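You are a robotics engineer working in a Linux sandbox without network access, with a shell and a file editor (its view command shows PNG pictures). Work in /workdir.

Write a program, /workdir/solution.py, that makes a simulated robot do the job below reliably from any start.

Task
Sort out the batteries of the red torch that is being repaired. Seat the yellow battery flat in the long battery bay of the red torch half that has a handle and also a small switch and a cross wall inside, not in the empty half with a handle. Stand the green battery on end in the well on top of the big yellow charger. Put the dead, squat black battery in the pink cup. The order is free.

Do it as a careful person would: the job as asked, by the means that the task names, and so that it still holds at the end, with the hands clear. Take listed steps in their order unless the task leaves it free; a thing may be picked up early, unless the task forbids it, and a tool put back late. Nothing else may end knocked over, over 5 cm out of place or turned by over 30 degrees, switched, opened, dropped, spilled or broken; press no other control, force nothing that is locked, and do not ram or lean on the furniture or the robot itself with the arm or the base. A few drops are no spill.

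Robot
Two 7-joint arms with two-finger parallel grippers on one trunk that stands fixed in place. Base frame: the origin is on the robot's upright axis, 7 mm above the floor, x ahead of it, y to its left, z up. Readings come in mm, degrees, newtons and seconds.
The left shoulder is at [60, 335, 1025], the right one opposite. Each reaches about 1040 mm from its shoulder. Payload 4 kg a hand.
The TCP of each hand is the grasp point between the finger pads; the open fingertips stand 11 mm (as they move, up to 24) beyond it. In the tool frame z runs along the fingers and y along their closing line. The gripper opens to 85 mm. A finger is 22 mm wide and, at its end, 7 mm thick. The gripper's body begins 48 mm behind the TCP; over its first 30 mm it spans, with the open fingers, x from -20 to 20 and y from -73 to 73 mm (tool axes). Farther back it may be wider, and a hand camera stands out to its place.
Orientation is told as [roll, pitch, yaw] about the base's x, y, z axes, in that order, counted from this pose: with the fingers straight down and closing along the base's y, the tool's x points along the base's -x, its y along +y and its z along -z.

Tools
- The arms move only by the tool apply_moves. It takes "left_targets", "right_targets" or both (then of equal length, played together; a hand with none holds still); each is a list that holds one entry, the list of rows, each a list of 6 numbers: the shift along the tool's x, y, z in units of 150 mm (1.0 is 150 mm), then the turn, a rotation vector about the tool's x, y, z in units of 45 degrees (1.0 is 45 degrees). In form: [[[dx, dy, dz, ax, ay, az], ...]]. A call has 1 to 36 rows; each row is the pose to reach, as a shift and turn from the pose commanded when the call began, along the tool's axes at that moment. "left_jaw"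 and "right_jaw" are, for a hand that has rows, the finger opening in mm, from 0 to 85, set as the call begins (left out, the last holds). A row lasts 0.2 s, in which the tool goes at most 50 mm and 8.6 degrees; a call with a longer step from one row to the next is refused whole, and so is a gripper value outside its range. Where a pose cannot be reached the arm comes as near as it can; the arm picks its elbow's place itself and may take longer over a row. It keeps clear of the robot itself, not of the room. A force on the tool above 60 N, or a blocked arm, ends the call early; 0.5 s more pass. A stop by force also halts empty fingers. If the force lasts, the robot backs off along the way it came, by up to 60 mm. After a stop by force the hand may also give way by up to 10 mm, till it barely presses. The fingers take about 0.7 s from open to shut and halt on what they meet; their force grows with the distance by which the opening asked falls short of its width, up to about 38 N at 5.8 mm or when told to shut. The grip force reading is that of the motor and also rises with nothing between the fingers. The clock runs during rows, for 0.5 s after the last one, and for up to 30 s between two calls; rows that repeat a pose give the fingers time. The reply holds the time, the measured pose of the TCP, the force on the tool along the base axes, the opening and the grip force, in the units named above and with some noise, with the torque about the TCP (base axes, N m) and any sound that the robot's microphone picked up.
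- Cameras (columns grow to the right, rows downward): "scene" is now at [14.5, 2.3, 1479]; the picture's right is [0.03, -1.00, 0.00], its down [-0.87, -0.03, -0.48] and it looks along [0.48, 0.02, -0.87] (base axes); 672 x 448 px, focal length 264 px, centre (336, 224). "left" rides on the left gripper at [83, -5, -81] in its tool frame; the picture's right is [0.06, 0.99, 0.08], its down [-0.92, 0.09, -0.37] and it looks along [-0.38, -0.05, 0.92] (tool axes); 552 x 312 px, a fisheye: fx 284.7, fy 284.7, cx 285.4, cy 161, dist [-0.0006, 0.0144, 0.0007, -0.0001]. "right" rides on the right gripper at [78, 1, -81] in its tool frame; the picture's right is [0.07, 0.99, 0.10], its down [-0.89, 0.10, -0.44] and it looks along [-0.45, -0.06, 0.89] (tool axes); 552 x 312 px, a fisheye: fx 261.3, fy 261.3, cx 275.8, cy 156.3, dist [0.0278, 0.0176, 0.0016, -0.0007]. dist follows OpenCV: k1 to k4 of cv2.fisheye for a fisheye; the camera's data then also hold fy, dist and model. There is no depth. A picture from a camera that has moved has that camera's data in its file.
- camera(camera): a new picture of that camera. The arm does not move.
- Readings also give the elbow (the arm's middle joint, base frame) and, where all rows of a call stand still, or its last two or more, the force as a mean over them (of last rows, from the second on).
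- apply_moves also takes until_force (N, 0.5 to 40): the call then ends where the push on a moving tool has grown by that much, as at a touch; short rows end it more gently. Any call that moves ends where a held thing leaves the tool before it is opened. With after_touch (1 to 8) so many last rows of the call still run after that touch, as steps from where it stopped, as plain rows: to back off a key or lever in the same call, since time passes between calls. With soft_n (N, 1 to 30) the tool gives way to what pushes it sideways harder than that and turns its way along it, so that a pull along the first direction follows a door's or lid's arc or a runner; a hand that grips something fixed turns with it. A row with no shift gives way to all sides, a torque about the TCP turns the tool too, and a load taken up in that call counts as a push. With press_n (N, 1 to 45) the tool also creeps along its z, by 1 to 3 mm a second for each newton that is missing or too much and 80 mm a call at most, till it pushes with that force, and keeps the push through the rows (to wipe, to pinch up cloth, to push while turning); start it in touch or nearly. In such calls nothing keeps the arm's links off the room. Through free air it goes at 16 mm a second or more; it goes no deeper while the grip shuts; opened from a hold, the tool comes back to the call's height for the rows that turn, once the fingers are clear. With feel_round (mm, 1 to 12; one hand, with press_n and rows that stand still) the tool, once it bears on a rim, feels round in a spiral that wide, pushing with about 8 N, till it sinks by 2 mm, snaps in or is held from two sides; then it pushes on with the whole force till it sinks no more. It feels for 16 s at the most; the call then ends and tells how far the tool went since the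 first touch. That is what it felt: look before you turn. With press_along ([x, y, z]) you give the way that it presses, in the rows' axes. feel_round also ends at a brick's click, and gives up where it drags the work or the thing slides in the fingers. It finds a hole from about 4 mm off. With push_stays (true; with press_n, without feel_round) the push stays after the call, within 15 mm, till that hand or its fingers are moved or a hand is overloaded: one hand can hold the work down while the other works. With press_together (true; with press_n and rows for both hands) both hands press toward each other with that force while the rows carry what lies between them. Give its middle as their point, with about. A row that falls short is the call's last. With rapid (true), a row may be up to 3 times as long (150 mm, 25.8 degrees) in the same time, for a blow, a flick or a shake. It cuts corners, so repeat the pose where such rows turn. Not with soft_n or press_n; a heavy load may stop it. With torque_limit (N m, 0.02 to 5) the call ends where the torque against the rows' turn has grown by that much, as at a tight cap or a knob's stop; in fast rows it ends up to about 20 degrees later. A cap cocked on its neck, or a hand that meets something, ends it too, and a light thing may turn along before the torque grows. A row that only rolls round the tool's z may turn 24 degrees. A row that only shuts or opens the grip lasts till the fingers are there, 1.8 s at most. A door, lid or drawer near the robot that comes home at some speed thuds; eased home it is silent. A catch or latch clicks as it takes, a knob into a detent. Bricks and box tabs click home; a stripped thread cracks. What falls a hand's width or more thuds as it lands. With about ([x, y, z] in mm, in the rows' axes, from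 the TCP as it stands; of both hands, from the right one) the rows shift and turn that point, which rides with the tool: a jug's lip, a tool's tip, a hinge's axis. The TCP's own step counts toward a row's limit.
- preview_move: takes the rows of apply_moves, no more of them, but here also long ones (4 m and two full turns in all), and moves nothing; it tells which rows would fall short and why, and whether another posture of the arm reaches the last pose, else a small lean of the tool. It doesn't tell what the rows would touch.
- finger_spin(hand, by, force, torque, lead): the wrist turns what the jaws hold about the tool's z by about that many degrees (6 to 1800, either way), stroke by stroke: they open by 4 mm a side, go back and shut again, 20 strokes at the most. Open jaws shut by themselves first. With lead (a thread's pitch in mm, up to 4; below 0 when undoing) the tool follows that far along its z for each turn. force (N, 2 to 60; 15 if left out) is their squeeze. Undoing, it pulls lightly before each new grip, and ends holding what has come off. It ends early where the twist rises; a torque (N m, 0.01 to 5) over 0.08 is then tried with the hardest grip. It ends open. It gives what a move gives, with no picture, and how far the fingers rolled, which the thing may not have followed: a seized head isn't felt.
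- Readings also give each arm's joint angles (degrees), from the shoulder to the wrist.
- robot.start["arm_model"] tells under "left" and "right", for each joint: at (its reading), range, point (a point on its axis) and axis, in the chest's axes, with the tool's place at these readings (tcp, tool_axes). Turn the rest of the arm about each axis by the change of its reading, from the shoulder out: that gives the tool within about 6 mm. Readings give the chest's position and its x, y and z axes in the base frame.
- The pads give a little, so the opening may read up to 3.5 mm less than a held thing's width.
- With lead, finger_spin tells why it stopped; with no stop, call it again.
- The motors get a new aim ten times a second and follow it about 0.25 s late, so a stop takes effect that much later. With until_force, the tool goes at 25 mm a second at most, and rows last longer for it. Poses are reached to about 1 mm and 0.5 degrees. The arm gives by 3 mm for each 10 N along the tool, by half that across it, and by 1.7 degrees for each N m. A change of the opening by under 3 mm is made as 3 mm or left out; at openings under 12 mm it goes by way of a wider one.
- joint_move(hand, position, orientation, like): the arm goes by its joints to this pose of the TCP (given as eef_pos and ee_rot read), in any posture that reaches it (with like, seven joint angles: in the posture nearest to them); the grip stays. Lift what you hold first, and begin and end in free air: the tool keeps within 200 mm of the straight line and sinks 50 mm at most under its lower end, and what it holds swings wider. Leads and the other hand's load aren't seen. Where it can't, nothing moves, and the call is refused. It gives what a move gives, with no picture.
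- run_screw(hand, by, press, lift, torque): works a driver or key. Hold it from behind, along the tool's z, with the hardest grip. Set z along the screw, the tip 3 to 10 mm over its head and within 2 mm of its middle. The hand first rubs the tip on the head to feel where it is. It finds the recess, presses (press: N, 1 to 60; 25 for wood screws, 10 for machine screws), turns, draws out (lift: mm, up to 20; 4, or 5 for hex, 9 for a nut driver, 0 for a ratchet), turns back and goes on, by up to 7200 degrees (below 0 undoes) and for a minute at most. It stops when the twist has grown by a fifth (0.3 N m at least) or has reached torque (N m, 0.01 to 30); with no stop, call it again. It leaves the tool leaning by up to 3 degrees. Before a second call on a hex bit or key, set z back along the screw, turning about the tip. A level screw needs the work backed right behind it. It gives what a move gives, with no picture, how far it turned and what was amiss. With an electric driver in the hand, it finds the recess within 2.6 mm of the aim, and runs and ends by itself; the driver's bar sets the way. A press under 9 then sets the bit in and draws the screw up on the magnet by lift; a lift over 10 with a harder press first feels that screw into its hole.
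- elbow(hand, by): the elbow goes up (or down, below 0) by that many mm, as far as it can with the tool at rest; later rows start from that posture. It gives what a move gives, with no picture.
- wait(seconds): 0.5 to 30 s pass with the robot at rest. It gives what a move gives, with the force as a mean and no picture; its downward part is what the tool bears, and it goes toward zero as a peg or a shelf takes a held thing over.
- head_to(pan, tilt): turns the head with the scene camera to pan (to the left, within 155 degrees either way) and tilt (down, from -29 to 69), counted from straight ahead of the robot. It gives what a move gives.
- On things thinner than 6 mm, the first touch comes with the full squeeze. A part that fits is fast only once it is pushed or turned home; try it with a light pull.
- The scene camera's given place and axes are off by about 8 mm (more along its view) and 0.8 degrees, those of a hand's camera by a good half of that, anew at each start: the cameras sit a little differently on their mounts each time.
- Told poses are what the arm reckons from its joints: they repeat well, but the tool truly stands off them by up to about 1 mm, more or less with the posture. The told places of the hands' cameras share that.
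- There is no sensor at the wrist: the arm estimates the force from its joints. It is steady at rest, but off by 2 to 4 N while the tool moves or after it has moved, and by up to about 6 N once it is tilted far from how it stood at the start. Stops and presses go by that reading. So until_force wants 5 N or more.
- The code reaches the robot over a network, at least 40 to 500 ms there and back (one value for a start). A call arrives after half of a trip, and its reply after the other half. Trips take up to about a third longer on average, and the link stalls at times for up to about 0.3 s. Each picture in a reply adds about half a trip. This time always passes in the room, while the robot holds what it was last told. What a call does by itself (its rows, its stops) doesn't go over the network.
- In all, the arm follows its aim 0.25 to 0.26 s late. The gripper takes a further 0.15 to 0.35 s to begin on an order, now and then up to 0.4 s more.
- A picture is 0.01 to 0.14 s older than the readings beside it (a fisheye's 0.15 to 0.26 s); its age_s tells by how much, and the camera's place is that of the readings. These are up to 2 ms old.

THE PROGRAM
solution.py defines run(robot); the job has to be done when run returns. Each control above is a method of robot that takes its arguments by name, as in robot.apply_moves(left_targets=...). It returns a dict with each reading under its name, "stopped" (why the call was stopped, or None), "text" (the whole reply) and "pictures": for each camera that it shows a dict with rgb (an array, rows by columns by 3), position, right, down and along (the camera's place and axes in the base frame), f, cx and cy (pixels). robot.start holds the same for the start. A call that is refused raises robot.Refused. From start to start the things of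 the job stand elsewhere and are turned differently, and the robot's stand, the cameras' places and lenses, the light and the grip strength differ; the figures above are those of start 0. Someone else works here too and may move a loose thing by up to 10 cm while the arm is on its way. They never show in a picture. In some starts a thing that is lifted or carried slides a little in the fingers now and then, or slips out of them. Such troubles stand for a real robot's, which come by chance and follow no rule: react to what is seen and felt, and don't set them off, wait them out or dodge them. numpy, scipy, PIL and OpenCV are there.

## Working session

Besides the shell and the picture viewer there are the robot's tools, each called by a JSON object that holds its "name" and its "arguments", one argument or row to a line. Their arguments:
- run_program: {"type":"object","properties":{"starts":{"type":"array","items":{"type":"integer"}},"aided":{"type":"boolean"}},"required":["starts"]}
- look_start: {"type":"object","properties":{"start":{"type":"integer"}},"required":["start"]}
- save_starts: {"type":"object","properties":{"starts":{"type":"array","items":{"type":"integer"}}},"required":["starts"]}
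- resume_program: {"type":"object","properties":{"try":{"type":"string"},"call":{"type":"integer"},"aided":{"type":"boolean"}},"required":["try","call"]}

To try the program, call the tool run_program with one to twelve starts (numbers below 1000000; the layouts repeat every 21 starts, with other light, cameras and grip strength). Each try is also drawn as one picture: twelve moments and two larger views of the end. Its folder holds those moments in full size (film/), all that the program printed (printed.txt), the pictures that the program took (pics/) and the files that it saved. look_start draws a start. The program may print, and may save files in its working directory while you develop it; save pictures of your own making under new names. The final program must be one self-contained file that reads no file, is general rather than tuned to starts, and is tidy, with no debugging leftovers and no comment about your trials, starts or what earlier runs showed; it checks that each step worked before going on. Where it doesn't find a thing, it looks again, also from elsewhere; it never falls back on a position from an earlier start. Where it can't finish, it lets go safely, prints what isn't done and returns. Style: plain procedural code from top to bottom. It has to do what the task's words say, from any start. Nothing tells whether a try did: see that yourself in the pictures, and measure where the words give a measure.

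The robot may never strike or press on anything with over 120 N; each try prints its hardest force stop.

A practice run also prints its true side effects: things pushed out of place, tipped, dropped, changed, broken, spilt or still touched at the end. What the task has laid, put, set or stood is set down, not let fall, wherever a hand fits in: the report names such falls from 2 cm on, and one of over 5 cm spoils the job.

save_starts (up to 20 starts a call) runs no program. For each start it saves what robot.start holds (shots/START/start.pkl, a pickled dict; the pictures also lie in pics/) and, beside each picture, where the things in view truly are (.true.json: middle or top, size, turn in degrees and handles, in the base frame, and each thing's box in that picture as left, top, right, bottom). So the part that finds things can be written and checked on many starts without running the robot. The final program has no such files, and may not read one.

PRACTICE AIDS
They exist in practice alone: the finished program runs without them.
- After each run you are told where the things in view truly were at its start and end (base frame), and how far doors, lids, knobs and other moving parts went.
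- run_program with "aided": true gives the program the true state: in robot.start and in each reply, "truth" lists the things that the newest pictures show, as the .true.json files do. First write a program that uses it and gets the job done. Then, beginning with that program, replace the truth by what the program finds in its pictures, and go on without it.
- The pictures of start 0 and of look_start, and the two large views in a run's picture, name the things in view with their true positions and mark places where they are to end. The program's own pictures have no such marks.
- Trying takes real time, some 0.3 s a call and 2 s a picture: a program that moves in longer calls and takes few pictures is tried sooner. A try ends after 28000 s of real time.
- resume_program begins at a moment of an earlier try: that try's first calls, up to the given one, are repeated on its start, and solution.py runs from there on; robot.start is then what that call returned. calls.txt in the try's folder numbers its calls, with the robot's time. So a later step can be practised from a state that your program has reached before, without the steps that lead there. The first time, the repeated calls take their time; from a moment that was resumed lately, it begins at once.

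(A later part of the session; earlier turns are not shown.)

```bash
cd /workdir && cat src/b_motion.py
```

```text
# ---------------------------------------------------------------- moving the arms

HANDS = ("left", "right")
SHOULDERS = {"left": np.array([60.0, 335.0, 1025.0]), "right": np.array([60.0, -335.0, 1025.0])}
SIDES = {"left": 1, "right": -1}
UPPER_ARM, FOREARM, HAND_LENGTH = 421, 314, 310
UPRIGHT = turn("x", 180)  # fingers down, camera toward +x
TRAVEL_HEIGHT = 135  # over the bench; the tallest things on it are lower


def tool_pose(job, hand):
    reply = job["reply"]
    return shift(*reply[hand + "_eef_pos"]) @ turn("xyz", reply[hand + "_ee_rot"]) @ turn("y", 180)


def opening_of(job, hand):
    return job["reply"][hand + "_grip_width"]


def hand_points(opening):
    """Points on the outside of fingers, linkage, body, camera and wrist, in the tool frame."""
    tip, pad = fingertip(opening), opening / 2
    rings = [(11, pad + 7, tip), (11, pad + 14, tip - 18), (14, pad + 22, tip - 36), (18, pad + 32, tip - 52),
             (20, 72, -80), (37, 37, -110), (45, 35, -150), (45, 35, -210), (48, 48, -310)]
    rings = np.vstack([rings, np.add(rings[1:], rings[:-1]) / 2])
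    bulges = [(x, y, z) for x, z in ((-52, -85), (93, -84), (100, -107)) for y in (-16, 16)]
    return np.vstack([rings * (i, j, 1) for i in (-1, 1) for j in (-1, 1)] + [bulges])


def moving_points(job, hand):
    """The hand's points together with those of the battery in it."""
    points = hand_points(opening_of(job, hand))
    if hand in job["held"]:
        name, hold = job["held"][hand]
        points = np.vstack([points, carry(hold, corners(*SHAPES[name]["bounds"]))])
    return points


def pose_at(hand, joints):
    """The tool pose at these joint angles."""
    j = np.multiply(joints, [-SIDES[hand], 1, SIDES[hand], 1, SIDES[hand], 1, SIDES[hand]])
    elbow = shift(*SHOULDERS[hand]) @ turn("ZYZ", j[:3]) @ shift(z=UPPER_ARM) @ turn("y", j[3])
    return elbow @ shift(z=FOREARM) @ turn("ZYZ", j[4:] + (0, 0, 180)) @ shift(z=HAND_LENGTH)


def joints_for(hand, pose, twist):
    """Joint angles with the elbow up and the upper arm so far twisted that reach the pose, or point toward it."""
    side = SIDES[hand]
    wrist = pose[:3, 3] - HAND_LENGTH * pose[:3, 2] - SHOULDERS[hand]
    bend = np.arccos(np.clip((wrist @ wrist - UPPER_ARM ** 2 - FOREARM ** 2) / (2 * UPPER_ARM * FOREARM), -1, 1))
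    ahead, aside = FOREARM * np.sin(bend) * np.array([np.cos(np.radians(twist)), side * np.sin(np.radians(twist))])
    out = np.sqrt(max(0, wrist[:2] @ wrist[:2] - aside ** 2))
    yaw = heading(wrist) - heading((out, aside))
    lean = heading((wrist[2], out)) - heading((UPPER_ARM + FOREARM * np.cos(bend), ahead))
    axes = (turn("ZYZ", [yaw, lean, side * twist]) @ turn("y", np.degrees(bend))).T @ pose
    return np.array([-side * yaw, lean, twist, np.degrees(bend), side * heading(axes[:, 2]),
                     heading((axes[2, 2], norm(axes[:2, 2]))), -side * heading(axes[2])])


def strain(hand, tool, rise):
    """A cost for coming down this far to a tool pose near the limits of the arm, and the best twist for it."""
    options = []
    for twist in (0, 20, -20, 40, -40):
        low, high = joints_for(hand, tool, twist), joints_for(hand, shift(z=rise) @ tool, twist)
        cost = (twist / 35) ** 2 + max(0, abs(high - low).max() / 30 - 1) ** 2
        for _, _, _, bend, first, middle, last in (abs(low), abs(high)):
            beyond = ((50 - bend) / 15, (bend - 125) / 8, (middle - 95) / 10, (30 - middle) / 10,
                      (first - 110) / 25, (last - 130) / 25)
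            cost += sum(max(0, b) ** 2 for b in beyond) / 2 + last / 400
            if not 16 < bend < 141 or middle > 114 or max(first, last) > 170:
                cost = np.inf
        options.append((cost, twist))
        if cost < 0.5:
            break
    return min(options, key=lambda option: option[0])


def between(a, b, shares):
    """Poses on the straight way from a to b."""
    swing = np.radians(rotvec(inv(a) @ b))
    poses = [shift(*(s * (b - a)[:3, 3])) @ a for s in shares]
    for pose, s in zip(poses, shares):
        pose[:3, :3] = a[:3, :3] @ cv2.Rodrigues(s * swing)[0]
    return poses


def note_arrival(job, hand, goal):
    """Keeps track of the pose that the hand is told to hold. True if it came to the goal."""
    reached = tool_pose(job, hand)
    distance, angle = apart(goal, reached)
    arrived = not job["reply"]["stopped"] and distance < 8 and angle < 3
    job["aim"][hand] = between(goal, reached, [0.4 if distance < 1.5 else 0.8])[0] if arrived else reached
    return arrived


def follow(job, hand, poses, **options):
    steps = [inv(job["aim"][hand]) @ pose for pose in poses]
    options[hand + "_targets"] = [[np.r_[step[:3, 3] / 150, rotvec(step) / 45].tolist() for step in steps]]
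    job["reply"] = job["robot"].apply_moves(**options)
    return note_arrival(job, hand, poses[-1])


def go(job, hand, goal, step=30):
    """A straight move that starts and stops gently."""
    distance, angle = apart(job["aim"][hand], goal)
    s = np.linspace(0, 1, min(35, int(1.5 * max(distance / step, angle / 8)) + 2))[1:]
    return follow(job, hand, between(job["aim"][hand], goal, s * s * (3 - 2 * s)) + [goal])


def lower(job, hand, goal, force):
    """Goes slowly to the goal. False if the hand or its load meets something on the way."""
    distance, angle = apart(job["aim"][hand], goal)
    shares = np.linspace(0, 1, min(37, int(max(distance / 3, angle / 1.5)) + 2))[1:]
    return follow(job, hand, between(job["aim"][hand], goal, shares), until_force=force)


def set_jaw(job, hand, opening):
    return follow(job, hand, [job["aim"][hand]] * 5, **{hand + "_jaw": float(opening)})


def raised(pose, points, z):
    """The pose, lifted till none of the points that ride on it is under z."""
    return shift(z=max(0, z - carry(pose, points)[:, 2].min())) @ pose


def waypoints(hand, start, end, points, z, depth=3):
    """Joint angles to pass on the way, so that the tool keeps near the straight line and above z."""
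    def lowest(joints):
        return carry(pose_at(hand, joints), points)[:, 2].min()

    mean = (start + end) / 2
    middle = pose_at(hand, mean)
    middle[:, 3] = (pose_at(hand, start) + pose_at(hand, end))[:, 3] / 2
    straight = apart(pose_at(hand, mean), middle)[0] < 50
    if depth == 0 or (straight and min(map(lowest, np.linspace(start, end, 7)[1:-1])) > z - 10):
        return []
    joints = mean + wrap(joints_for(hand, raised(middle, points, z), mean[2]) - mean)
    joints[3:] = np.clip(joints[3:], (20, -170, 5, -170), (140, 170, 112, 170))
    while lowest(joints) < z - 3 and joints[1] > 0:
        joints[1] -= 0.5
    return (waypoints(hand, start, joints, points, z, depth - 1) + [joints]
            + waypoints(hand, joints, end, points, z, depth - 1))


def joints_of(job, hand):
    return np.array(job["reply"][hand + "_joint angles"])


def swing(job, hand, goal, joints):
    """Goes to the goal in this posture; if the robot refuses that, by straight moves along the same way."""
    angles = Rotation.from_matrix((goal @ turn("y", 180))[:3, :3]).as_euler("xyz", degrees=True)
    try:
        job["reply"] = job["robot"].joint_move(hand=hand, position=goal[:3, 3].tolist(), orientation=angles.tolist(),
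                                               like=joints.tolist())
    except job["robot"].Refused:
        start = joints_of(job, hand)
        stops = np.linspace(start, joints, int(abs(joints - start).max() / 40) + 2)[1:-1]
        return all(go(job, hand, stop) for stop in [pose_at(hand, stop) for stop in stops] + [goal])
    return note_arrival(job, hand, goal)


def cross(job, hand, goal, height, jaw=None):
    """Rises, sets the jaws, swings over to the goal with hand and load this high above the bench, and sinks."""
    z = job["bench"] + height
    first = raised(job["aim"][hand], moving_points(job, hand), z)
    if first[2, 3] > job["aim"][hand][2, 3] + 3 and not go(job, hand, first) and job["reply"]["stopped"]:
        return False
    if jaw is not None and abs(jaw - opening_of(job, hand)) > 3:
        set_jaw(job, hand, jaw)
    points = moving_points(job, hand)
    last = raised(goal, points, z)
    rise = last[2, 3] - goal[2, 3]
    end = joints_for(hand, last, strain(hand, goal, rise)[1])
    for joints in waypoints(hand, joints_of(job, hand), end, points, z):
        if not swing(job, hand, pose_at(hand, joints), joints) and job["reply"]["stopped"]:
            return False
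    return swing(job, hand, last, end) and (rise < 1 or lower(job, hand, goal, 12))


def park(job, hand):
    """Takes a hand up and aside, out of the view of the head camera."""
    cross(job, hand, shift(380, 500 * SIDES[hand], 1190) @ UPRIGHT, TRAVEL_HEIGHT)
    job["at work"].discard(hand)


def travel(job, hand, goal, height=TRAVEL_HEIGHT, jaw=None):
    """Moves a hand across the bench, after taking the other one out of its way."""
    for other in job["at work"] - {hand}:
        park(job, other)
    job["at work"].add(hand)
    return cross(job, hand, goal, height, jaw)


# ---------------------------------------------------------------- looking round

def take_picture(job, camera):
    job["reply"] = job["robot"].wait(seconds=0.7)
    pic = develop(job["robot"].camera(camera=camera)["pictures"][camera], job["fix"][camera])
    if camera in HANDS:
        hide_fingers(pic, tool_pose(job, camera), opening_of(job, camera))
    return pic


def hide_load(job, hand, pic):
    if hand in job["held"]:
        name, hold = job["held"][hand]
        half = SHAPES[name]["half"] + 2.5
        paint(pic["open"], project(pic, patch(tool_pose(job, hand) @ hold, -half, half)), 0)


def view_pose(hand, spot, height, aside=0.0, yaw=0.0, tilt=-19.0):
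    """A tool pose from which the hand's camera, this high over the spot, has the spot in view."""
    facing = shift(*spot) @ turn("z", heading(spot - SHOULDERS[hand]) + yaw)
    camera = facing @ shift(height * np.tan(np.radians(tilt + 19)), aside, height)
    return camera @ turn("y", tilt) @ UPRIGHT @ shift(-80, 0, 81)


def view_spot(job, hand, spot, height):
    """Two pictures from above, from the left and the right of a spot; wider apart to see past a load."""
    spot = np.array([spot[0], spot[1], job["bench"]])
    aside, height = (130, height + 70) if hand in job["held"] else (45, height)
    pics = []
    for side in (1, -1):
        travel(job, hand, view_pose(hand, spot, height, side * aside), jaw=None if hand in job["held"] else 85)
        pics.append(take_picture(job, hand))
        hide_load(job, hand, pics[-1])
    return pics


def view_scene(job, pan=0.0):
    for hand in sorted(job["at work"] - set(job["held"])):
        park(job, hand)
    job["reply"] = job["robot"].head_to(pan=pan, tilt=50.0)
    return take_picture(job, "scene")


def find_bench(job):
    """Finds the bench in the head camera's picture, as a grid of points and the bare ones among them."""
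    grid = plan_grid((700, 0), job["bench"], 1200, 8)
    bare = (resample(likeness(job["scene"], "bench"), project(job["scene"], grid)) > 0.5).astype(np.uint8)
    labels = cv2.connectedComponents(cv2.morphologyEx(bare, cv2.MORPH_OPEN, np.ones((3, 3), np.uint8)))[1]
    votes = np.bincount(labels[(abs(grid[..., 0] - 700) < 150) & (abs(grid[..., 1]) < 500)], minlength=2)
    bare = np.isin(labels, 1 + np.flatnonzero(votes[1:] >= 0.1 * votes[1:].max()))
    job["outline"] = cv2.convexHull(grid[bare][:, :2].astype(np.float32))
    return grid, bare


def calibrate(job):
    """Views a bare part of the bench from all sides with each hand, to learn its height and the cameras' mounts."""
    sides = [(-50, 0, -19), (50, 0, -19), (0, 85, -48), (0, 85, -19), (0, 70, 8),
             (0, -70, 8), (0, -85, -19), (0, -85, -48)]
    grid, bare = find_bench(job)
    bareness = cv2.GaussianBlur(cv2.erode(bare.astype(np.float32), np.ones((3, 3))), (0, 0), 10)
    views = [[], []]
    for _ in range(2):
        for hand, pics in zip(HANDS, views):
            ahead, aside = np.moveaxis(grid - SHOULDERS[hand], 2, 0)[:2]
            handy = (abs(np.hypot(ahead, aside) - 590) < 50) & (abs(aside) < 250)
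            spot = grid[handy][bareness[handy].argmax()]
            bareness[norm(grid - spot, axis=2) < 100] = 0
            for side in sides:
                travel(job, hand, view_pose(hand, spot, 270, *side), TRAVEL_HEIGHT + 15)
                pics.append(take_picture(job, hand))
        job["bench"], matches = solve_mounts(views, rough_bench_height([pics[:2] for pics in views]))
        if matches > 150:
            job["survey"] = views[0] + views[1] + [job["scene"]]
            return True
    return False


def map_clutter(job, pics):
    """Finds, over each spot of the bench that no known thing takes, the level above which it was seen to be free."""
    grid, bare = find_bench(job)
    inside = np.zeros(bare.shape, np.uint8)
    paint(inside, np.argwhere(bare)[:, ::-1], 1)
    inside = cv2.erode(inside, np.ones((7, 7), np.uint8))
    for name, thing in job["things"].items():
        low, high = SHAPES[name]["bounds"]
        paint(inside, (carry(thing["pose"], corners(np.subtract(low, 8), np.add(high, 8))) - grid[0, 0])[:, :2] / 8, 0)
    clear = [cv2.erode(likeness(pic, "bench") * pic["open"], np.ones((2, 2), np.uint8)) for pic in pics]
    heights = np.zeros(bare.shape, np.float32)
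    for level in range(10, 120, 10):
        free = sum(resample(image, project(pic, grid + (0, 0, level))) for pic, image in zip(pics, clear))
        heights[(free < 1.2) & (inside > 0) & (heights == level - 10)] = level
    margins = [cv2.getStructuringElement(cv2.MORPH_ELLIPSE, (size, size)) for size in (1, 3, 5, 7)]
    job["heights"] = np.dstack([cv2.dilate(heights, margin) for margin in margins])
    job["heights origin"] = grid[0, 0, :2]


def on_bench(job, point):
    """How far a point lies inside the bench's outline."""
    return cv2.pointPolygonTest(job["outline"], (float(point[0]), float(point[1])), True)


def crowding(job, points, but):
    """A cost for points that reach into known things, or come near room that was not seen to be free."""
    heights = resample(job["heights"], ((points[:, :2] - job["heights origin"]) / 8)[None])[0]
    cost = np.clip(heights + job["bench"] - points[:, 2:], 0, 40).mean(1).sum() / 40
    cost += 5 * np.clip(job["bench"] + 3 - points[:, 2], 0, 10).sum()
    for name, thing in job["things"].items():
        if name != but:
            low, high = SHAPES[name]["bounds"]
            local = carry(thing["inverse"], points)
            cost += np.clip(np.minimum(local - low, high - local).min(1) + 3, 0, 10).sum()
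    return cost


def face_right_way(pics, name, pose):
    """Of the poses that give the same outline, the one that puts cap, terminals or well where they are seen."""
    if name == "charger":
        options = [pose @ shift(-5, -25) @ turn("z", yaw) @ shift(5, 25) for yaw in (0, 180)]
        merits = [-brightness_at(pics, patch(p, (-14, -21, 75), (14, 21, 75))) for p in options]
    elif name == "black battery" and abs(pose[2, 2]) > 0.7:
        options = [pose @ turn("z", yaw) for yaw in (0, 90, 180, 270)]
        merits = [colour_at(pics, "red", patch(p, (12, 12, 17), (17, 18, 17))) for p in options]
    elif name in ("green battery", "yellow battery") and abs(pose[2, 0]) < 0.7:
        axis = "z" if abs(pose[2, 2]) > abs(pose[2, 1]) else "y"
        options = [pose, pose @ shift(-16.6) @ turn(axis, 180)]
        caps = [patch(p, (34, -15, -12), (41, 15, 12)) for p in options]
        caps = [cap[cap[:, 2] >= np.percentile(cap[:, 2], 85) - 0.01] for cap in caps]
        merits = [colour_at(pics, "black", cap) - brightness_at(pics, cap) for cap in caps]
    else:
        return pose
    return options[np.argmax(np.nan_to_num(merits, nan=-0.5))]


def is_right_thing(pics, name, pose):
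    """Tells the torch half with the switch from the empty one."""
    return name != "torch" or colour_at(pics, "red", patch(pose, (82, -9, 20), (90, -1, 20))) < 0.5


def recognise(job, pics, name, spot, guess=None):
    """The best fit of the thing near a spot: how good it is, its pose and its scale."""
    levels = [job["bench"]]
    if "battery" in name and "charger" in job["things"]:
        if norm(job["things"]["charger"]["pose"][:2, 3] - spot[:2]) < 130:
            levels.append(job["bench"] + 75)
    starts = [match for pic in pics for level in levels for match in outline_matches(pic, name, level, spot, 130, 3)]
    starts = sorted(starts, key=lambda entry: -entry[0])
    starts = [entry for entry in starts if entry[0] > 0.35 and on_bench(job, entry[1][:, 3]) > -15][:6]
    if guess is not None:
        starts.append((0.6, guess))
    best = 0.0, None, 1.0
    for cover, start in starts:
        pose, _, _ = fit_edges(pics, name, start, [10, 10, 0, 0, 0, 10, 0])
        pose = face_right_way(pics, name, pose)
        pose, scale, hits = fit_edges(pics, name, pose, [5, 5, 0, 0, 0, 5, 1.5], search=4)
        share = share_of(hits)
        if share < 0.75 and "battery" in name and cover > 0.5:
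            leaning, _, hits = fit_edges(pics, name, pose, [10, 10, 20, 25, 25, 10, 0], search=12)
            lowest = carry(leaning, SHAPES[name]["solids"][0])[:, 2].min()
            if share_of(hits) - 0.15 > share and lowest > job["bench"] - 4:
                pose, scale, share = face_right_way(pics, name, leaning), 1.0, share_of(hits) - 0.15
        merit = 0.7 * share + 0.3 * cover - 4 * max(0, abs(scale - 1) - 0.04)
        if merit > best[0] and is_right_thing(pics, name, pose):
            best = merit, pose, scale
    return best


def remember(job, name, pose, scale):
    job["things"][name] = {"pose": pose, "inverse": inv(pose), "scale": scale}


def spots_to_search(job, name):
    """Where the thing was last, then where the head camera sees its like, then the bench bit by bit."""
    if name in job["things"]:
        yield job["things"].pop(name)["pose"][:3, 3]
    for pan in (None, 0.0, 25.0, -25.0):
        scene = job["scene"] if pan is None else view_scene(job, pan)
        matches = outline_matches(scene, name, job["bench"], (600, 0), 850, 40 if name == "black battery" else 6)
        spots = [pose[:3, 3] for cover, pose in matches if cover > 0.35 and on_bench(job, pose[:, 3]) > -15
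                 and min(norm(pose[:3, 3] - shoulder) for shoulder in SHOULDERS.values()) < 950]
        yield from spots[:1 if pan is None else 6]
    for x, y in itertools.product((580, 760), range(-700, 701, 200)):
        yield np.array([x, y, job["bench"]])


def locate(job, name):
    """Finds a thing and measures its pose from close by. False if it is nowhere to be seen."""
    guess = job["things"].get(name, {}).get("pose")
    height = 310 if name in ("charger", "cup") else 265
    searched = []
    for spot in spots_to_search(job, name):
        if any(norm(spot[:2] - old[:2]) < 50 for old in searched):
            continue
        for _ in range(2):
            searched.append(spot)
            hand = next(iter(job["held"]), "left" if spot[1] > 0 else "right")
            pics = view_spot(job, hand, spot, height)
            merit, pose, scale = recognise(job, pics, name, spot, guess)
            off = np.inf if pose is None else norm(pose[:2, 3] - spot[:2])
            if merit > 0.6 and off < 70:
                remember(job, name, pose, scale)
                job["views"][name] = pics
                return True
            if merit < 0.3:
                break
            spot = pose[:3, 3]
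    return False
```

```bash
cd /workdir && ls runs | tail -12; ls runs/015_start16 runs/015_start16/film; cat src/z_debug.py; cat pr.sh
```

```text
014_start7
014_start8
014_start9
015_start11
015_start12
015_start13
015_start14
015_start15
015_start16
015_start17
015_start18
015_start19
runs/015_start16:
calls.txt
film
film.png
full.txt
log.pkl
pics
printed.txt
solution.py

runs/015_start16/film:
00_0s.png
01_35s.png
02_87s.png
03_144s.png
04_236s.png
05_330s.png
06_492s.png
07_664s.png
08_817s.png
09_959s.png
10_1184s.png
11_1263s.png


# ---- development logging
import pickle as _pk, sys as _sys, time as _time, traceback as _tb
np.set_printoptions(suppress=True, precision=1, linewidth=200)
_LOG = {"pics": [], "calls": [], "focus": ()}
def _d(v):
    if isinstance(v, np.ndarray) and v.shape == (4, 4):
        i = int(np.argmax(abs(v[2, :3])))
        return f"<{v[:3,3]} yaw{heading(v[:3, 0 if i else 2]):.1f} up{'xyz'[i]}{'+' if v[2,i]>0 else '-'} lean{np.degrees(np.arccos(min(1,abs(v[2,i])))):.1f}>"
    if isinstance(v, np.ndarray) and v.dtype == bool: return f"{v.sum()}/{len(v)}"
    if isinstance(v, (float, np.floating)): return f"{v:.3g}"
    if isinstance(v, tuple): return "(" + ", ".join(_d(x) for x in v) + ")"
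    if isinstance(v, dict): return "{" + ", ".join(f"{k}:{_d(x)}" for k, x in v.items()) + "}"
    return str(v)
def _wrap(fn, after):
    f = globals()[fn]
    def g(*a, **k):
        r = f(*a, **k)
        after(r, *a, **k)
        return r
    globals()[fn] = g
def _stack():
    f, o = _sys._getframe(), []
    while f:
        if f.f_code.co_filename == _stack.__code__.co_filename and f.f_code.co_name[0] not in "_<" and f.f_code.co_name not in ("g", "run", "sort_battery"): o.append(f.f_code.co_name)
        f = f.f_back
    return o
def _a_follow(r, job, hand, poses, jaw=None, **k):
    R = job["reply"]; st = _stack()
    if not r or not (set(st) & {"calibrate", "view_spot", "park"}):
        print(f"  mv c{_LOG['n']} t{R['t']} {'<'.join(st[:2])} {hand[0]} {poses[-1][:3,3]} e{tool_pose(job,hand)[:3,3]-poses[-1][:3,3]} {apart(tool_pose(job,hand),poses[-1])[1]:.1f} j{np.array(R[hand+'_joint angles']).astype(int)} F{R[hand+'_force']} w{R[hand+'_grip_width']} {'' if r else 'FALSE'} {(R['stopped'] or '').replace('the force on the tool changed by as much as was asked','TOUCH').split('; the commanded')[0]} {[(k,v) for k,v in R.items() if 'sound' in k or 'hear' in k or 'micro' in k] or ''}")
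def _a_pic(r, job, camera):
    r["id"] = len(_LOG["pics"]); raw = dict(_LOG["last"]["pictures"][camera])
    _LOG["pics"].append(dict(camera=camera, raw=raw, tool=tool_pose(job, camera) if camera in HANDS else None, opening=opening_of(job, camera) if camera in HANDS else None, held=dict(job["held"]), joints=job["reply"].get(camera + "_joint angles"), stack=_stack(), things=dict(job["things"]), truth=_LOG["last"].get("truth")))
    if _LOG["last"].get("truth") and _LOG["focus"] and "view_spot" not in _stack():
        print("     truth", r["id"], "; ".join(f"{t['name'][:7]} {np.array(t.get('centre',t.get('top'))).astype(int)} {t['yaw']:.0f} {t.get('tilt','')}" for t in _LOG["last"]["truth"] if t["name"] in _LOG["focus"]))
def _a_fit(r, pics, name, start, *a, **k):
    st = _stack()
    _LOG["shares"] = _LOG.get("shares", []) + [f'{r[2].sum()}/{len(r[2])}'] if st[0] in ("still_there", "measure_hold") else []
    if st[0] == "is_in_place" and share_of(r[2]) > 0.55:
        print(f"   fit {st[0]} {name} pics{[p['id'] for p in pics]} {_d(r)} d{r[0][:3,3]-start[:3,3]} r{rotvec(r[0]@inv(start))}")
def _a_place(r, job, name):
    extra = ""
    if name[0] == "b":
        P = patch(job["things"]["cup"]["pose"], (-10, -10, 36), (10, 10, 36)); V = job["views"]["cup"]
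        extra = _d((colour_at(V, "black", P), colour_at(V, "pink", P), brightness_at(V, P)))
    print("INPLACE", name, r, extra)
_wrap("follow", _a_follow); _wrap("take_picture", _a_pic); _wrap("fit_edges", _a_fit); _wrap("is_in_place", _a_place)
_wrap("solve_mounts", lambda r, views, z: print("CAL", z, _d(r), f"{r[0]:.2f}", [np.round(v[0]["fix"], 2).tolist() for v in views]))
_wrap("recognise", lambda r, job, pics, name, spot, guess=None: (print("SEE", name, [p["id"] for p in pics], spot, _d(r)), _LOG["calls"].append((name, [p["id"] for p in pics], spot, guess, r))))
_wrap("choose_plan", lambda r, job, name, target, *a: print("PLAN", _d(r)))
_wrap("swing", lambda r, job, hand, goal, joints: _a_follow(r, job, hand, [goal]) or (abs(joints - job["reply"][hand+"_joint angles"]).max() > 25 and print("   LIKE", joints.astype(int), job["reply"][hand+"_joint angles"])))
_st, _mh = still_there, measure_hold
def _w_st(job, pic, name):
    a = job["things"][name]["pose"]; _LOG["shares"] = []; r = _st(job, pic, name); b = job["things"][name]["pose"]
    print(f"   THERE {name} p{pic['id']} {r} {' '.join(_LOG['shares'][:7])} d{b[:3,3]-a[:3,3]} r{rotvec(b@inv(a))[2]:.1f} {_d(b)}"); return r
def _w_mh(job, plan, pic):
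    a = job["held"][plan["hand"]][1]; _LOG["shares"] = []; r = _mh(job, plan, pic); b = job["held"][plan["hand"]][1]
    print(f"   HOLD {plan['name']} p{pic['id']} {r} {' '.join(_LOG['shares'][:7])} d{b[:3,3]-a[:3,3]} r{rotvec(b@inv(a))} {_d(tool_pose(job, plan['hand']) @ b)}"); return r
still_there, measure_hold = _w_st, _w_mh
_sb = sort_battery
def sort_battery(job, name):
    _LOG["focus"] = (name, {"g": "charger well", "b": "heap s cup", "y": "torch battery bay"}[name[0]]); _LOG["job"] = job
    return _sb(job, name)
_run = run
class _Proxy:
    def __init__(s, r): s._r = r; s.start = r.start; s.Refused = r.Refused
    def __getattr__(s, n):
        def call(**k):
            _LOG["n"] = _LOG.get("n", 0) + 1
            try: r = getattr(s._r, n)(**k)
            except s.Refused as e:
                print("REFUSED", n, e); _LOG["last"] = {"text": "refused"}; raise
            _LOG["last"] = r
            return r
        return call
def run(robot):
    t = _time.process_time()
    try: _run(_Proxy(robot))
    finally:
        job = {k: v for k, v in _LOG.pop("job", {}).items() if k not in ("robot", "views", "scene", "survey")}
        _pk.dump(dict(_LOG, job=job), open("log.pkl", "wb"))
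        print("cpu", round(_time.process_time() - t))
        open("full.txt", "w").write("\n".join(_LINES) + "\n")
_LINES = []
import builtins as _b
def print(*a):
    line = " ".join(str(x) for x in a); _LINES.append(line)
    if not line.startswith((" ", "SEE", "PLAN", "INPLACE", "CAL", "cpu")): _b.print(line)
# usage: pr.sh run start [extra filter]
f=$(find runs/$(printf %03d $1)_start$2 -name full.txt)
if [ "$3" = all ]; then cut -c1-240 $f; else grep -E "^[^ ]|THERE|LIKE|HOLD|FALSE|truth|fit " $f | cut -c1-220; fi
```

```bash
cd /workdir && cat src/a_vision.py
```

```text
"""Sorts the torch batteries: green into the charger, black into the cup, yellow into the torch.

Lengths are in mm, angles in degrees, and poses are 4 x 4 matrices in the base frame.
"""
import itertools

import cv2
import numpy as np
from scipy.optimize import least_squares
from scipy.spatial.transform import Rotation

inv, norm = np.linalg.inv, np.linalg.norm


# ---------------------------------------------------------------- geometry

def shift(x=0.0, y=0.0, z=0.0):
    pose = np.eye(4)
    pose[:3, 3] = x, y, z
    return pose


def turn(axes, angles):
    pose = np.eye(4)
    pose[:3, :3] = Rotation.from_euler(axes, angles, degrees=True).as_matrix()
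    return pose


def carry(pose, points):
    return np.asarray(points, float) @ pose[:3, :3].T + pose[:3, 3]


def wrap(angle):
    return (angle + 180) % 360 - 180


def heading(vector):
    return np.degrees(np.arctan2(vector[1], vector[0]))


def rotvec(pose):
    return Rotation.from_matrix(pose[:3, :3]).as_rotvec(degrees=True)


def apart(a, b):
    """Distance and angle between two poses."""
    return norm(a[:3, 3] - b[:3, 3]), norm(rotvec(inv(a) @ b))


def corners(low, high):
    return np.array(list(itertools.product(*zip(low, high))), float)


# ---------------------------------------------------------------- shapes of the things
# An edge sample is a row: point, normal of its face, outward direction, and whether the
# colour changes there even when the edge is not part of the outline.

def line_edges(a, b, face, out, marked=False):
    a, b = np.array(a, float), np.array(b, float)
    length = norm(b - a)
    steps = np.linspace(2.5 / length, 1 - 2.5 / length, max(2, int(length / 3)))
    return [[*(a + s * (b - a)), *face, *out, marked] for s in steps]


def rim_edges(points, z, marked=False):
    """Edges along a level line that has the material on its left."""
    edges = []
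        way = np.subtract(b, a) / norm(np.subtract(b, a))
        edges += line_edges([*a, z], [*b, z], [0, 0, 1], [way[1], -way[0], 0], marked)
    return edges


def box_edges(low, high, capped=False):
    """Edges of a box; a capped one goes on in another colour beyond its +x face."""
    edges, bounds, unit = [], {-1: low, 1: high}, np.eye(3)
    for (i, j, k), s, t in itertools.product(itertools.permutations(range(3)), (-1, 1), (-1, 1)):
        if capped and (i, s) == (0, 1):
            continue
        base = unit[i] * bounds[s][i] + unit[j] * bounds[t][j]
        edges += line_edges(base + unit[k] * low[k], base + unit[k] * high[k],
                            s * unit[i], t * unit[j], capped and (j, t) == (0, 1))
    return edges


def circle(radius, z):
    angles = np.radians(np.arange(0, 360, 6))
    return np.column_stack([radius * np.cos(angles), radius * np.sin(angles), 0 * angles + z])


def prism(points, low, high):
    return np.array([[x, y, z] for x, y in points for z in (low, high)], float)


def battery_shape(colour, half, low, high, capped):
    """x runs toward the terminals, y along the width, z through the thickness.

    half is the half size overall; low and high bound the part that has the colour.
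    """
    rests = [shift(z=half[2]), shift(z=half[0]) @ turn("y", -90), shift(z=half[1]) @ turn("x", 90)]
    return {"colour": colour, "half": np.array(half), "rests": rests if capped else rests[:2],
            "solids": [corners(low, high)], "edges": np.array(box_edges(low, high, capped)),
            "bounds": (-np.array(half), np.array(half)), "level": 25, "span": half[0] + 10}


def torch_shape():
    """The origin lies under the middle of the bay; x runs toward the cross wall."""
    outer = [(75, 32.5), (52, 52), (34, 63.5), (18, 69), (-10, 71.5), (-42, 73.5), (-58, 69),
             (-68, 58), (-71, 44), (-69, 29)]
    inner = [(60, 29), (46, 43), (34, 53), (18, 58), (-10, 60), (-42, 61), (-52, 59),
             (-57, 53), (-58, 44), (-56, 29)]
    handle = [prism(outer[i:i + 2] + inner[i:i + 2], 20, 26) for i in range(len(outer) - 1)]
    shell = np.vstack([corners((-74, -28.5, 10), (101, 28.5, 26)), corners((-66, -18, 0), (101, 18, 0))])
    strut = prism([(24, 28), (29.5, 28), (34, 55), (29, 55)], 24, 26)
    edges = rim_edges([(110, 28.5), (76, 28.5)], 26) + rim_edges(outer, 26)
    edges += rim_edges([(-74, 28.5), (-74, -28.5), (76, -28.5)], 26)
    edges += rim_edges([(97, -28.5), (112, -28.5)], 26)
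    edges += rim_edges([(29, 54), (24, 28.5), (-52, 28.5)], 26)
    edges += rim_edges([(54, 28.5), (29.5, 28.5), (33, 48)], 26)
    return {"colour": "red", "rests": [np.eye(4)], "solids": [shell, strut] + handle,
            "edges": np.array(edges), "bounds": ((-74, -33, 0), (116, 74, 26)), "level": 22, "span": 120}


def charger_shape():
    """The origin lies under the middle of the well; x runs along the well's short side."""
    low, high = (-80, -90, 0), (70, 40, 75)
    well = [(-18, -25), (-18, 25), (18, 25), (18, -25), (-18, -25)]
    edges = [e for e in box_edges(low, high) if e[2] > 5] + rim_edges(well, 75, True)
    return {"colour": "glossy yellow", "rests": [np.eye(4)], "solids": [corners(low, high)],
            "edges": np.array(edges), "bounds": (low, (70, 40, 84)), "level": 60, "span": 135}


def cup_shape():
    edges = [[*p, 0, 0, 1, p[0] / 45, p[1] / 45, -0.1, False] for p in circle(45, 90)]
    return {"colour": "pink", "rests": [np.eye(4)], "solids": [np.vstack([circle(45, 90), circle(35, 0)])],
            "edges": np.array(edges), "bounds": ((-45, -45, 0), (45, 45, 90)), "level": 60, "span": 65}


SHAPES = {
    "green battery": battery_shape("green", (47.5, 22, 15), (-47.5, -21.6, -14.3), (30.9, 21.6, 14.3), True),
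    "yellow battery": battery_shape("yellow", (47.5, 22, 15), (-47.5, -21.6, -14.3), (30.9, 21.6, 14.3), True),
    "black battery": battery_shape("black", (23, 23.5, 17), (-22.7, -22.8, -15.7), (22.7, 22.8, 15.7), False),
    "torch": torch_shape(), "charger": charger_shape(), "cup": cup_shape()}


def fingertip(opening):
    """How far the fingertips stand beyond the TCP at this opening."""
    return np.sqrt(57.5 ** 2 - (opening / 2 - 5.7) ** 2) - 33


# ---------------------------------------------------------------- pictures

def camera_frame(pic, fix=None):
    """Place and axes of the camera, with the error of its mounting taken out."""
    fix = pic["fix"] if fix is None else fix
    axes = np.column_stack([pic["right"], pic["down"], pic["along"]])
    return pic["position"] + axes @ fix[:3], axes @ cv2.Rodrigues(np.radians(fix[3:]))[0]


def lens(pic, angle):
    return np.polyval([*pic["dist"][::-1], 1], angle ** 2)


def project(pic, points):
    place, axes = camera_frame(pic)
    seen = (np.asarray(points, float) - place) @ axes
    if "dist" in pic:
        off = np.hypot(seen[..., 0], seen[..., 1]) + 1e-9
        angle = np.minimum(np.arctan2(off, seen[..., 2]), 1.6)
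        factor = angle * lens(pic, angle) / off
    else:
        factor = 1 / np.maximum(seen[..., 2], 1)
    focal = pic["f"], pic.get("fy", pic["f"])
    return seen[..., :2] * factor[..., None] * focal + (pic["cx"] - 0.5, pic["cy"] - 0.5)


def resample(image, pixels, outside=0.0):
    pixels = pixels.astype(np.float32)
    return cv2.remap(image, pixels[..., 0], pixels[..., 1], cv2.INTER_LINEAR, borderValue=outside)


def plan_grid(centre, z, reach, cell):
    """A level square of points; columns run along x and rows along y."""
    steps = np.arange(-int(reach / cell), int(reach / cell) + 1) * cell
    x, y = np.meshgrid(centre[0] + steps, centre[1] + steps)
    return np.stack([x, y, np.full(x.shape, z)], -1)


def onto_level(place, ways, z):
    return place + ways * ((z - place[2]) / np.minimum(ways[..., 2], -1e-3))[..., None]


def paint(image, pixels, value):
    hull = cv2.convexHull(np.round(np.clip(pixels, -4000, 4000) * 16).astype(np.int32))
    cv2.fillConvexPoly(image, hull, value, shift=4)


def ramp(value, zero, one):
    return np.clip((value - zero) / (one - zero), 0, 1)


def develop(raw, fix):
    """A picture that is white-balanced on the bench, with a mask of where its view is open."""
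    rgb = np.asarray(raw["rgb"], np.float32)
    soft = cv2.GaussianBlur(rgb, (0, 0), 2)[::3, ::3].reshape(-1, 3) + 1
    pale = soft[soft.min(1) >= np.percentile(soft.min(1), 85)]
    white = np.median(pale / pale.mean(1, keepdims=True), 0) * np.median(pale.mean(1))
    return dict(raw, fix=fix, position=np.array(raw["position"], float), rgb=(rgb / white).astype(np.float32),
                open=np.ones(rgb.shape[:2], np.float32))


def hide_fingers(pic, tool, opening):
    tip, pad = fingertip(opening), opening / 2
    parts = [((-13, pad - 1.5, tip - 40), (13, pad + 10, tip + 2)),
             ((-20, pad - 3, -45), (20, pad + 36, tip - 37)),
             ((-20, pad + 10, -70), (20, 76, -35))]
    for side, (low, high) in itertools.product((-1, 1), parts):
        paint(pic["open"], project(pic, carry(tool, corners(low, high) * (1, side, 1))), 0)


def likeness(pic, colour):
    """For each pixel, from 0 to 1, how much it has this colour."""
    if colour not in pic:
        rgb = cv2.GaussianBlur(pic["rgb"], (0, 0), 1.0 if colour in ("pink", "bench") else 0.5)
        hue, sat, value = cv2.split(cv2.cvtColor(rgb, cv2.COLOR_RGB2HSV))
        if colour == "yellow":
            like = ramp(abs(wrap(hue - 53)), 22, 15) * ramp(sat, 0.3, 0.5) * ramp(sat * value, 0.17, 0.3)
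        elif colour == "glossy yellow":
            glare = ramp(abs(wrap(hue - 63)), 28, 20) * ramp(sat, 0.08, 0.2) * ramp(value, 0.85, 0.97)
            like = np.maximum(likeness(pic, "yellow"), glare)
        elif colour == "green":
            like = ramp(abs(wrap(hue - 138)), 48, 35) * ramp(sat, 0.14, 0.28) * ramp(sat * value, 0.03, 0.07)
        elif colour == "red":
            like = ramp(abs(wrap(hue + 4)), 28, 19) * ramp(sat, 0.28, 0.48) * ramp(sat * value, 0.1, 0.2)
        elif colour == "pink":
            like = (ramp(abs(wrap(hue + 5)), 45, 30) * ramp(sat, 0.05, 0.1) * ramp(sat, 0.5, 0.38)
                    * ramp(value, 0.1, 0.25))
        elif colour == "black":
            like = ramp(value, 0.55, 0.38) * ramp(sat * value, 0.1, 0.05)
        else:
            like = ramp(sat, 0.3, 0.2) * ramp(value, 0.35, 0.5)
        pic[colour] = like.astype(np.float32)
    return pic[colour]


def mean_at(pics, image_of, points):
    """Mean of a quantity over points of the room, as far as the pictures show them."""
    total, count = 0.0, 0.0
    for pic in pics:
        pixels = project(pic, points)[None]
        shown = resample(pic["open"], pixels)
        total += (resample(image_of(pic), pixels) * shown).sum()
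        count += shown.sum()
    return total / count if count > 0.2 * len(points) else np.nan


def colour_at(pics, colour, points):
    return mean_at(pics, lambda pic: likeness(pic, colour), points)


def brightness_at(pics, points):
    return mean_at(pics, lambda pic: pic["rgb"].max(2), points)


def patch(pose, low, high):
    return carry(pose, list(itertools.product(*[np.unique(np.linspace(a, b, 7)) for a, b in zip(low, high)])))


# ---------------------------------------------------------------- camera calibration

def bench_texture(pic, grid, blur):
    pixels = project(pic, grid)
    grey = resample(pic["rgb"].mean(2), pixels)
    bare = resample(likeness(pic, "bench") * pic["open"], pixels) > 0.4
    return cv2.GaussianBlur(grey, (0, 0), blur) - cv2.GaussianBlur(grey, (0, 0), 4), bare.astype(np.uint8)


def bench_matches(a, b, z, search):
    """Rays, in each camera's axes, to speckles of the bench that both pictures show."""
    frames = camera_frame(a), camera_frame(b)
    grid = plan_grid(np.mean([onto_level(p, axes[:, 2], z) for p, axes in frames], 0), z, 280, 1.2)
    (first, bare_a), (second, bare_b) = bench_texture(a, grid, 0.8), bench_texture(b, grid, 0.8)
    bare = cv2.erode(bare_a & bare_b, np.ones((25, 25), np.uint8))
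    size, far, pairs = 11, 11 + search, []
    for r, c in itertools.product(range(far, len(grid) - far, 11), repeat=2):
        if not bare[r, c]:
            continue
        score = cv2.matchTemplate(second[r - far:r + far + 1, c - far:c + far + 1],
                                  first[r - size:r + size + 1, c - size:c + size + 1], cv2.TM_CCOEFF_NORMED)
        _, best, _, (x, y) = cv2.minMaxLoc(score)
        if best > 0.6 and min(x, y) > 0 and max(x, y) < 2 * search:
            dx, dy = peak_offset(*score[y, x - 1:x + 2]), peak_offset(*score[y - 1:y + 2, x])
            pairs.append([grid[r, c], grid[r, c] + 1.2 * np.array([x + dx - search, y + dy - search, 0])])
    pairs = np.reshape(pairs, (-1, 2, 3))
    return [(pairs[:, i] - place) @ axes for i, (place, axes) in enumerate(frames)]


def peak_offset(before, peak, after):
    return np.clip(0.5 * (before - after) / np.minimum(before + after - 2 * peak, -1e-9), -1, 1)


def rough_bench_height(pairs):
    """The level at which pairs of pictures, taken side by side, agree best."""
    def agreement(z):
        total = 0.0
        for a, b in pairs:
            place, axes = camera_frame(a)
            grid = plan_grid(onto_level(place, axes[:, 2], z), z, 200, 2.5)
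            (first, bare_a), (second, bare_b) = bench_texture(a, grid, 0.8), bench_texture(b, grid, 0.8)
            bare = cv2.erode(bare_a & bare_b, np.ones((9, 9), np.uint8)) > 0
            total += np.sum(np.sign(first[bare] * second[bare])) / (bare.sum() + 1000)
        return total
    return max(np.arange(690.0, 831.0, 4.0), key=agreement)


def solve_mounts(views, z):
    """Sets each hand camera's mounting error so that its views of the bench agree.

    Returns the height of the bench and the least number of good matches of a camera.
    """
    fixes = [pics[0]["fix"] for pics in views]
    for search in (20, 6, 3):
        matches = [(k, a, b, *bench_matches(a, b, z, search))
                   for k, pics in enumerate(views) for a, b in itertools.combinations(pics, 2)]

        def gaps(x):
            found = []
            for k, a, b, rays_a, rays_b in matches:
                (pa, axes_a), (pb, axes_b) = (camera_frame(pic, x[6 * k:6 * k + 6]) for pic in (a, b))
                found.append(onto_level(pa, rays_a @ axes_a.T, x[-1]) - onto_level(pb, rays_b @ axes_b.T, x[-1]))
            return np.vstack(found)[:, :2]

        spread = np.tile([10, 10, 10, 1, 1, 1], len(views))
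        x = least_squares(lambda x: np.r_[gaps(x).ravel(), x[:-1] / spread], np.r_[np.ravel(fixes), z],
                          loss="soft_l1" if search > 10 else "cauchy", f_scale=0.6, max_nfev=60).x
        for k, fix in enumerate(fixes):
            fix[:] = x[6 * k:6 * k + 6]
        z = x[-1]
    owner = np.concatenate([np.full(len(m[3]), m[0]) for m in matches])
    return z, np.bincount(owner[norm(gaps(x), axis=1) < 1], minlength=len(views)).min()


# ---------------------------------------------------------------- finding things in pictures

def outline_matches(pic, name, bench, centre, reach, count=4):
    """Resting poses near the centre at which the thing's outline covers its colour, best first."""
    shape = SHAPES[name]
    z, cell = bench + shape["level"], 3.0 if shape["span"] > 100 else 2.0
    size, slack = int(1.25 * shape["span"] / cell) + 12, int(0.45 * shape["span"] / cell)
    border = size + slack
    grid = plan_grid(centre, z, reach + border * cell, cell)
    pixels = project(pic, grid)
    shown = resample(pic["open"], pixels)
    plan = resample(likeness(pic, shape["colour"]), pixels) * shown + 0.3 * (1 - shown)
    width = min(0.4 * shape["span"], 25 if name == "torch" else 60) / cell
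    blobs = cv2.GaussianBlur(plan, (0, 0), width) - cv2.GaussianBlur(plan, (0, 0), 1.8 * width)
    blobs = blobs[border:-border, border:-border].copy()
    place, middle = camera_frame(pic)[0], shape["solids"][0].mean(0)
    found = []
    for _ in range(count):
        _, strength, _, (c, r) = cv2.minMaxLoc(blobs)
        if strength < 0.05:
            break
        cv2.circle(blobs, (c, r), int(1.6 * slack), 0, -1)
        seed, window = grid[r + border, c + border], plan[r:r + 2 * border + 1, c:c + 2 * border + 1]
        for rest in shape["rests"]:
            tried = []
            for yaw in range(0, {"cup": 1, "torch": 360}.get(name, 180), 6):
                pose = turn("z", yaw) @ rest
                pose = shift(*(seed - carry(pose, middle))[:2], bench) @ pose
                inside = np.zeros((4 * size + 2, 4 * size + 2), np.float32)
                for solid in shape["solids"]:
                    flat = onto_level(place, carry(pose, solid) - place, z) - seed
                    paint(inside, 2 * (flat[:, :2] / cell + size) + 0.5, 1)
                inside = cv2.resize(inside, None, fx=0.5, fy=0.5, interpolation=cv2.INTER_AREA) ** 2
                around = cv2.dilate(inside, np.ones((3, 3), np.uint8), iterations=4) - inside
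                score = cv2.matchTemplate(window, inside / inside.sum() - around / around.sum(), cv2.TM_CCORR)
                _, best, _, (x, y) = cv2.minMaxLoc(score)
                tried.append((best, shift((x - slack) * cell, (y - slack) * cell) @ pose))
            found.append(max(tried, key=lambda entry: entry[0]))
    return sorted(found, key=lambda entry: -entry[0])


def edge_points(pic, name, pose, scale, search, above):
    """Looks across each visible edge of the thing for the place where its colour ends."""
    shape = SHAPES[name]
    edges = shape["edges"]
    points = carry(pose, edges[:, :3] * scale)
    face, out = edges[:, 3:6] @ pose[:3, :3].T, edges[:, 6:9] @ pose[:3, :3].T
    view = camera_frame(pic)[0] - points
    view /= norm(view, axis=1, keepdims=True)
    pixels = project(pic, points)
    keep = ((view * face).sum(1) > 0.25) & (((view * out).sum(1) < 0.01) | (edges[:, 9] > 0)) & (points[:, 2] > above)
    keep &= resample(cv2.erode(pic["open"], np.ones((5, 5), np.uint8), borderValue=0), pixels[None])[0] > 0.99
    if not keep.any():
        return np.zeros((0, 3)), np.zeros((0, 2)), np.zeros((0, 2)), np.zeros(0, bool)
    points, face, out, pixels = points[keep], face[keep], out[keep], pixels[keep]
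    along = project(pic, points + np.cross(face, out)) - pixels
    along /= norm(along, axis=1, keepdims=True)
    across = along[:, ::-1] * (1, -1)
    across *= np.sign((across * (project(pic, points + out) - pixels)).sum(1))[:, None]
    steps = np.arange(-search - 3, search + 3.1, 0.5)
    lines = [pixels[:, None] + steps[:, None] * across[:, None] + side * along[:, None] for side in (-1, 0, 1)]
    rgb = np.mean([resample(pic["rgb"], line) for line in lines], 0)
    like = np.mean([resample(likeness(pic, shape["colour"]), line) for line in lines], 0)
    tone = like * rgb.max(2) if name == "charger" else like
    change = norm(rgb[:, 7:-3] + rgb[:, 6:-4] - rgb[:, 4:-6] - rgb[:, 3:-7], axis=2) / 2
    merit = np.sqrt(change) * like[:, :-10] * (0.15 + np.clip(tone[:, :-10] - tone[:, 10:], -0.15, 1))
    merit = merit[:, 1:-1] * ((change[:, 1:-1] >= change[:, :-2]) & (change[:, 1:-1] > change[:, 2:]))
    rows, best = np.arange(len(pixels)), merit.argmax(1)
    offset = steps[best + 6] + 0.5 * peak_offset(*(change[rows, best + k] for k in range(3)))
    return edges[keep, :3], pixels + offset[:, None] * across, across, merit[rows, best] > 0.05


def fit_edges(pics, name, start, freedom, axes=np.eye(3), scale=1.0, search=8, above=-np.inf):
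    """Moves a pose till the thing's edges lie on those in the pictures.

    freedom tells how far it may shift along and turn about the axes, and grow in percent.
    Returns the pose, the scale and, for each visible edge, whether it was found in place.
    """
    freedom = np.maximum(freedom, 1e-4)

    def varied(x):
        pose = shift(*(axes @ x[:3])) @ start
        pose[:3, :3] = cv2.Rodrigues(np.radians(axes @ x[3:6]))[0] @ start[:3, :3]
        return pose, scale * (1 + x[6] / 100)

    def misses(x, looks):
        pose, size = varied(x)
        return np.concatenate([((project(pic, carry(pose, points * size)) - pixels) * across).sum(1)
                               for pic, (points, pixels, across, _) in zip(pics, looks)])

    x = np.zeros(7)
    for reach in (search, max(4, search // 2), 3, 2):
        looks = [edge_points(pic, name, *varied(x), reach, above) for pic in pics]
        good = np.concatenate([look[3] for look in looks])
        if good.sum() < 8:
            return start, scale, np.zeros(len(good), bool)
        for tolerance in np.geomspace(reach / 2, max(0.5, reach / 6), 4):
            miss = misses(x, looks)
            slope = np.column_stack([(misses(x + 0.01 * unit, looks) - miss) / 0.01 for unit in np.eye(7)])
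            weighted = slope.T * (good / (1 + (miss / tolerance) ** 2) ** 2)
            x -= np.linalg.solve(weighted @ slope + np.diag(freedom ** -2.0), weighted @ miss + x / freedom ** 2)
    return *varied(x), good & (abs(misses(x, looks)) < 1.2)


def share_of(hits):
    """The share of edges that were found; too few edges count as a poor fit."""
    return hits.sum() / max(len(hits), 25)
```

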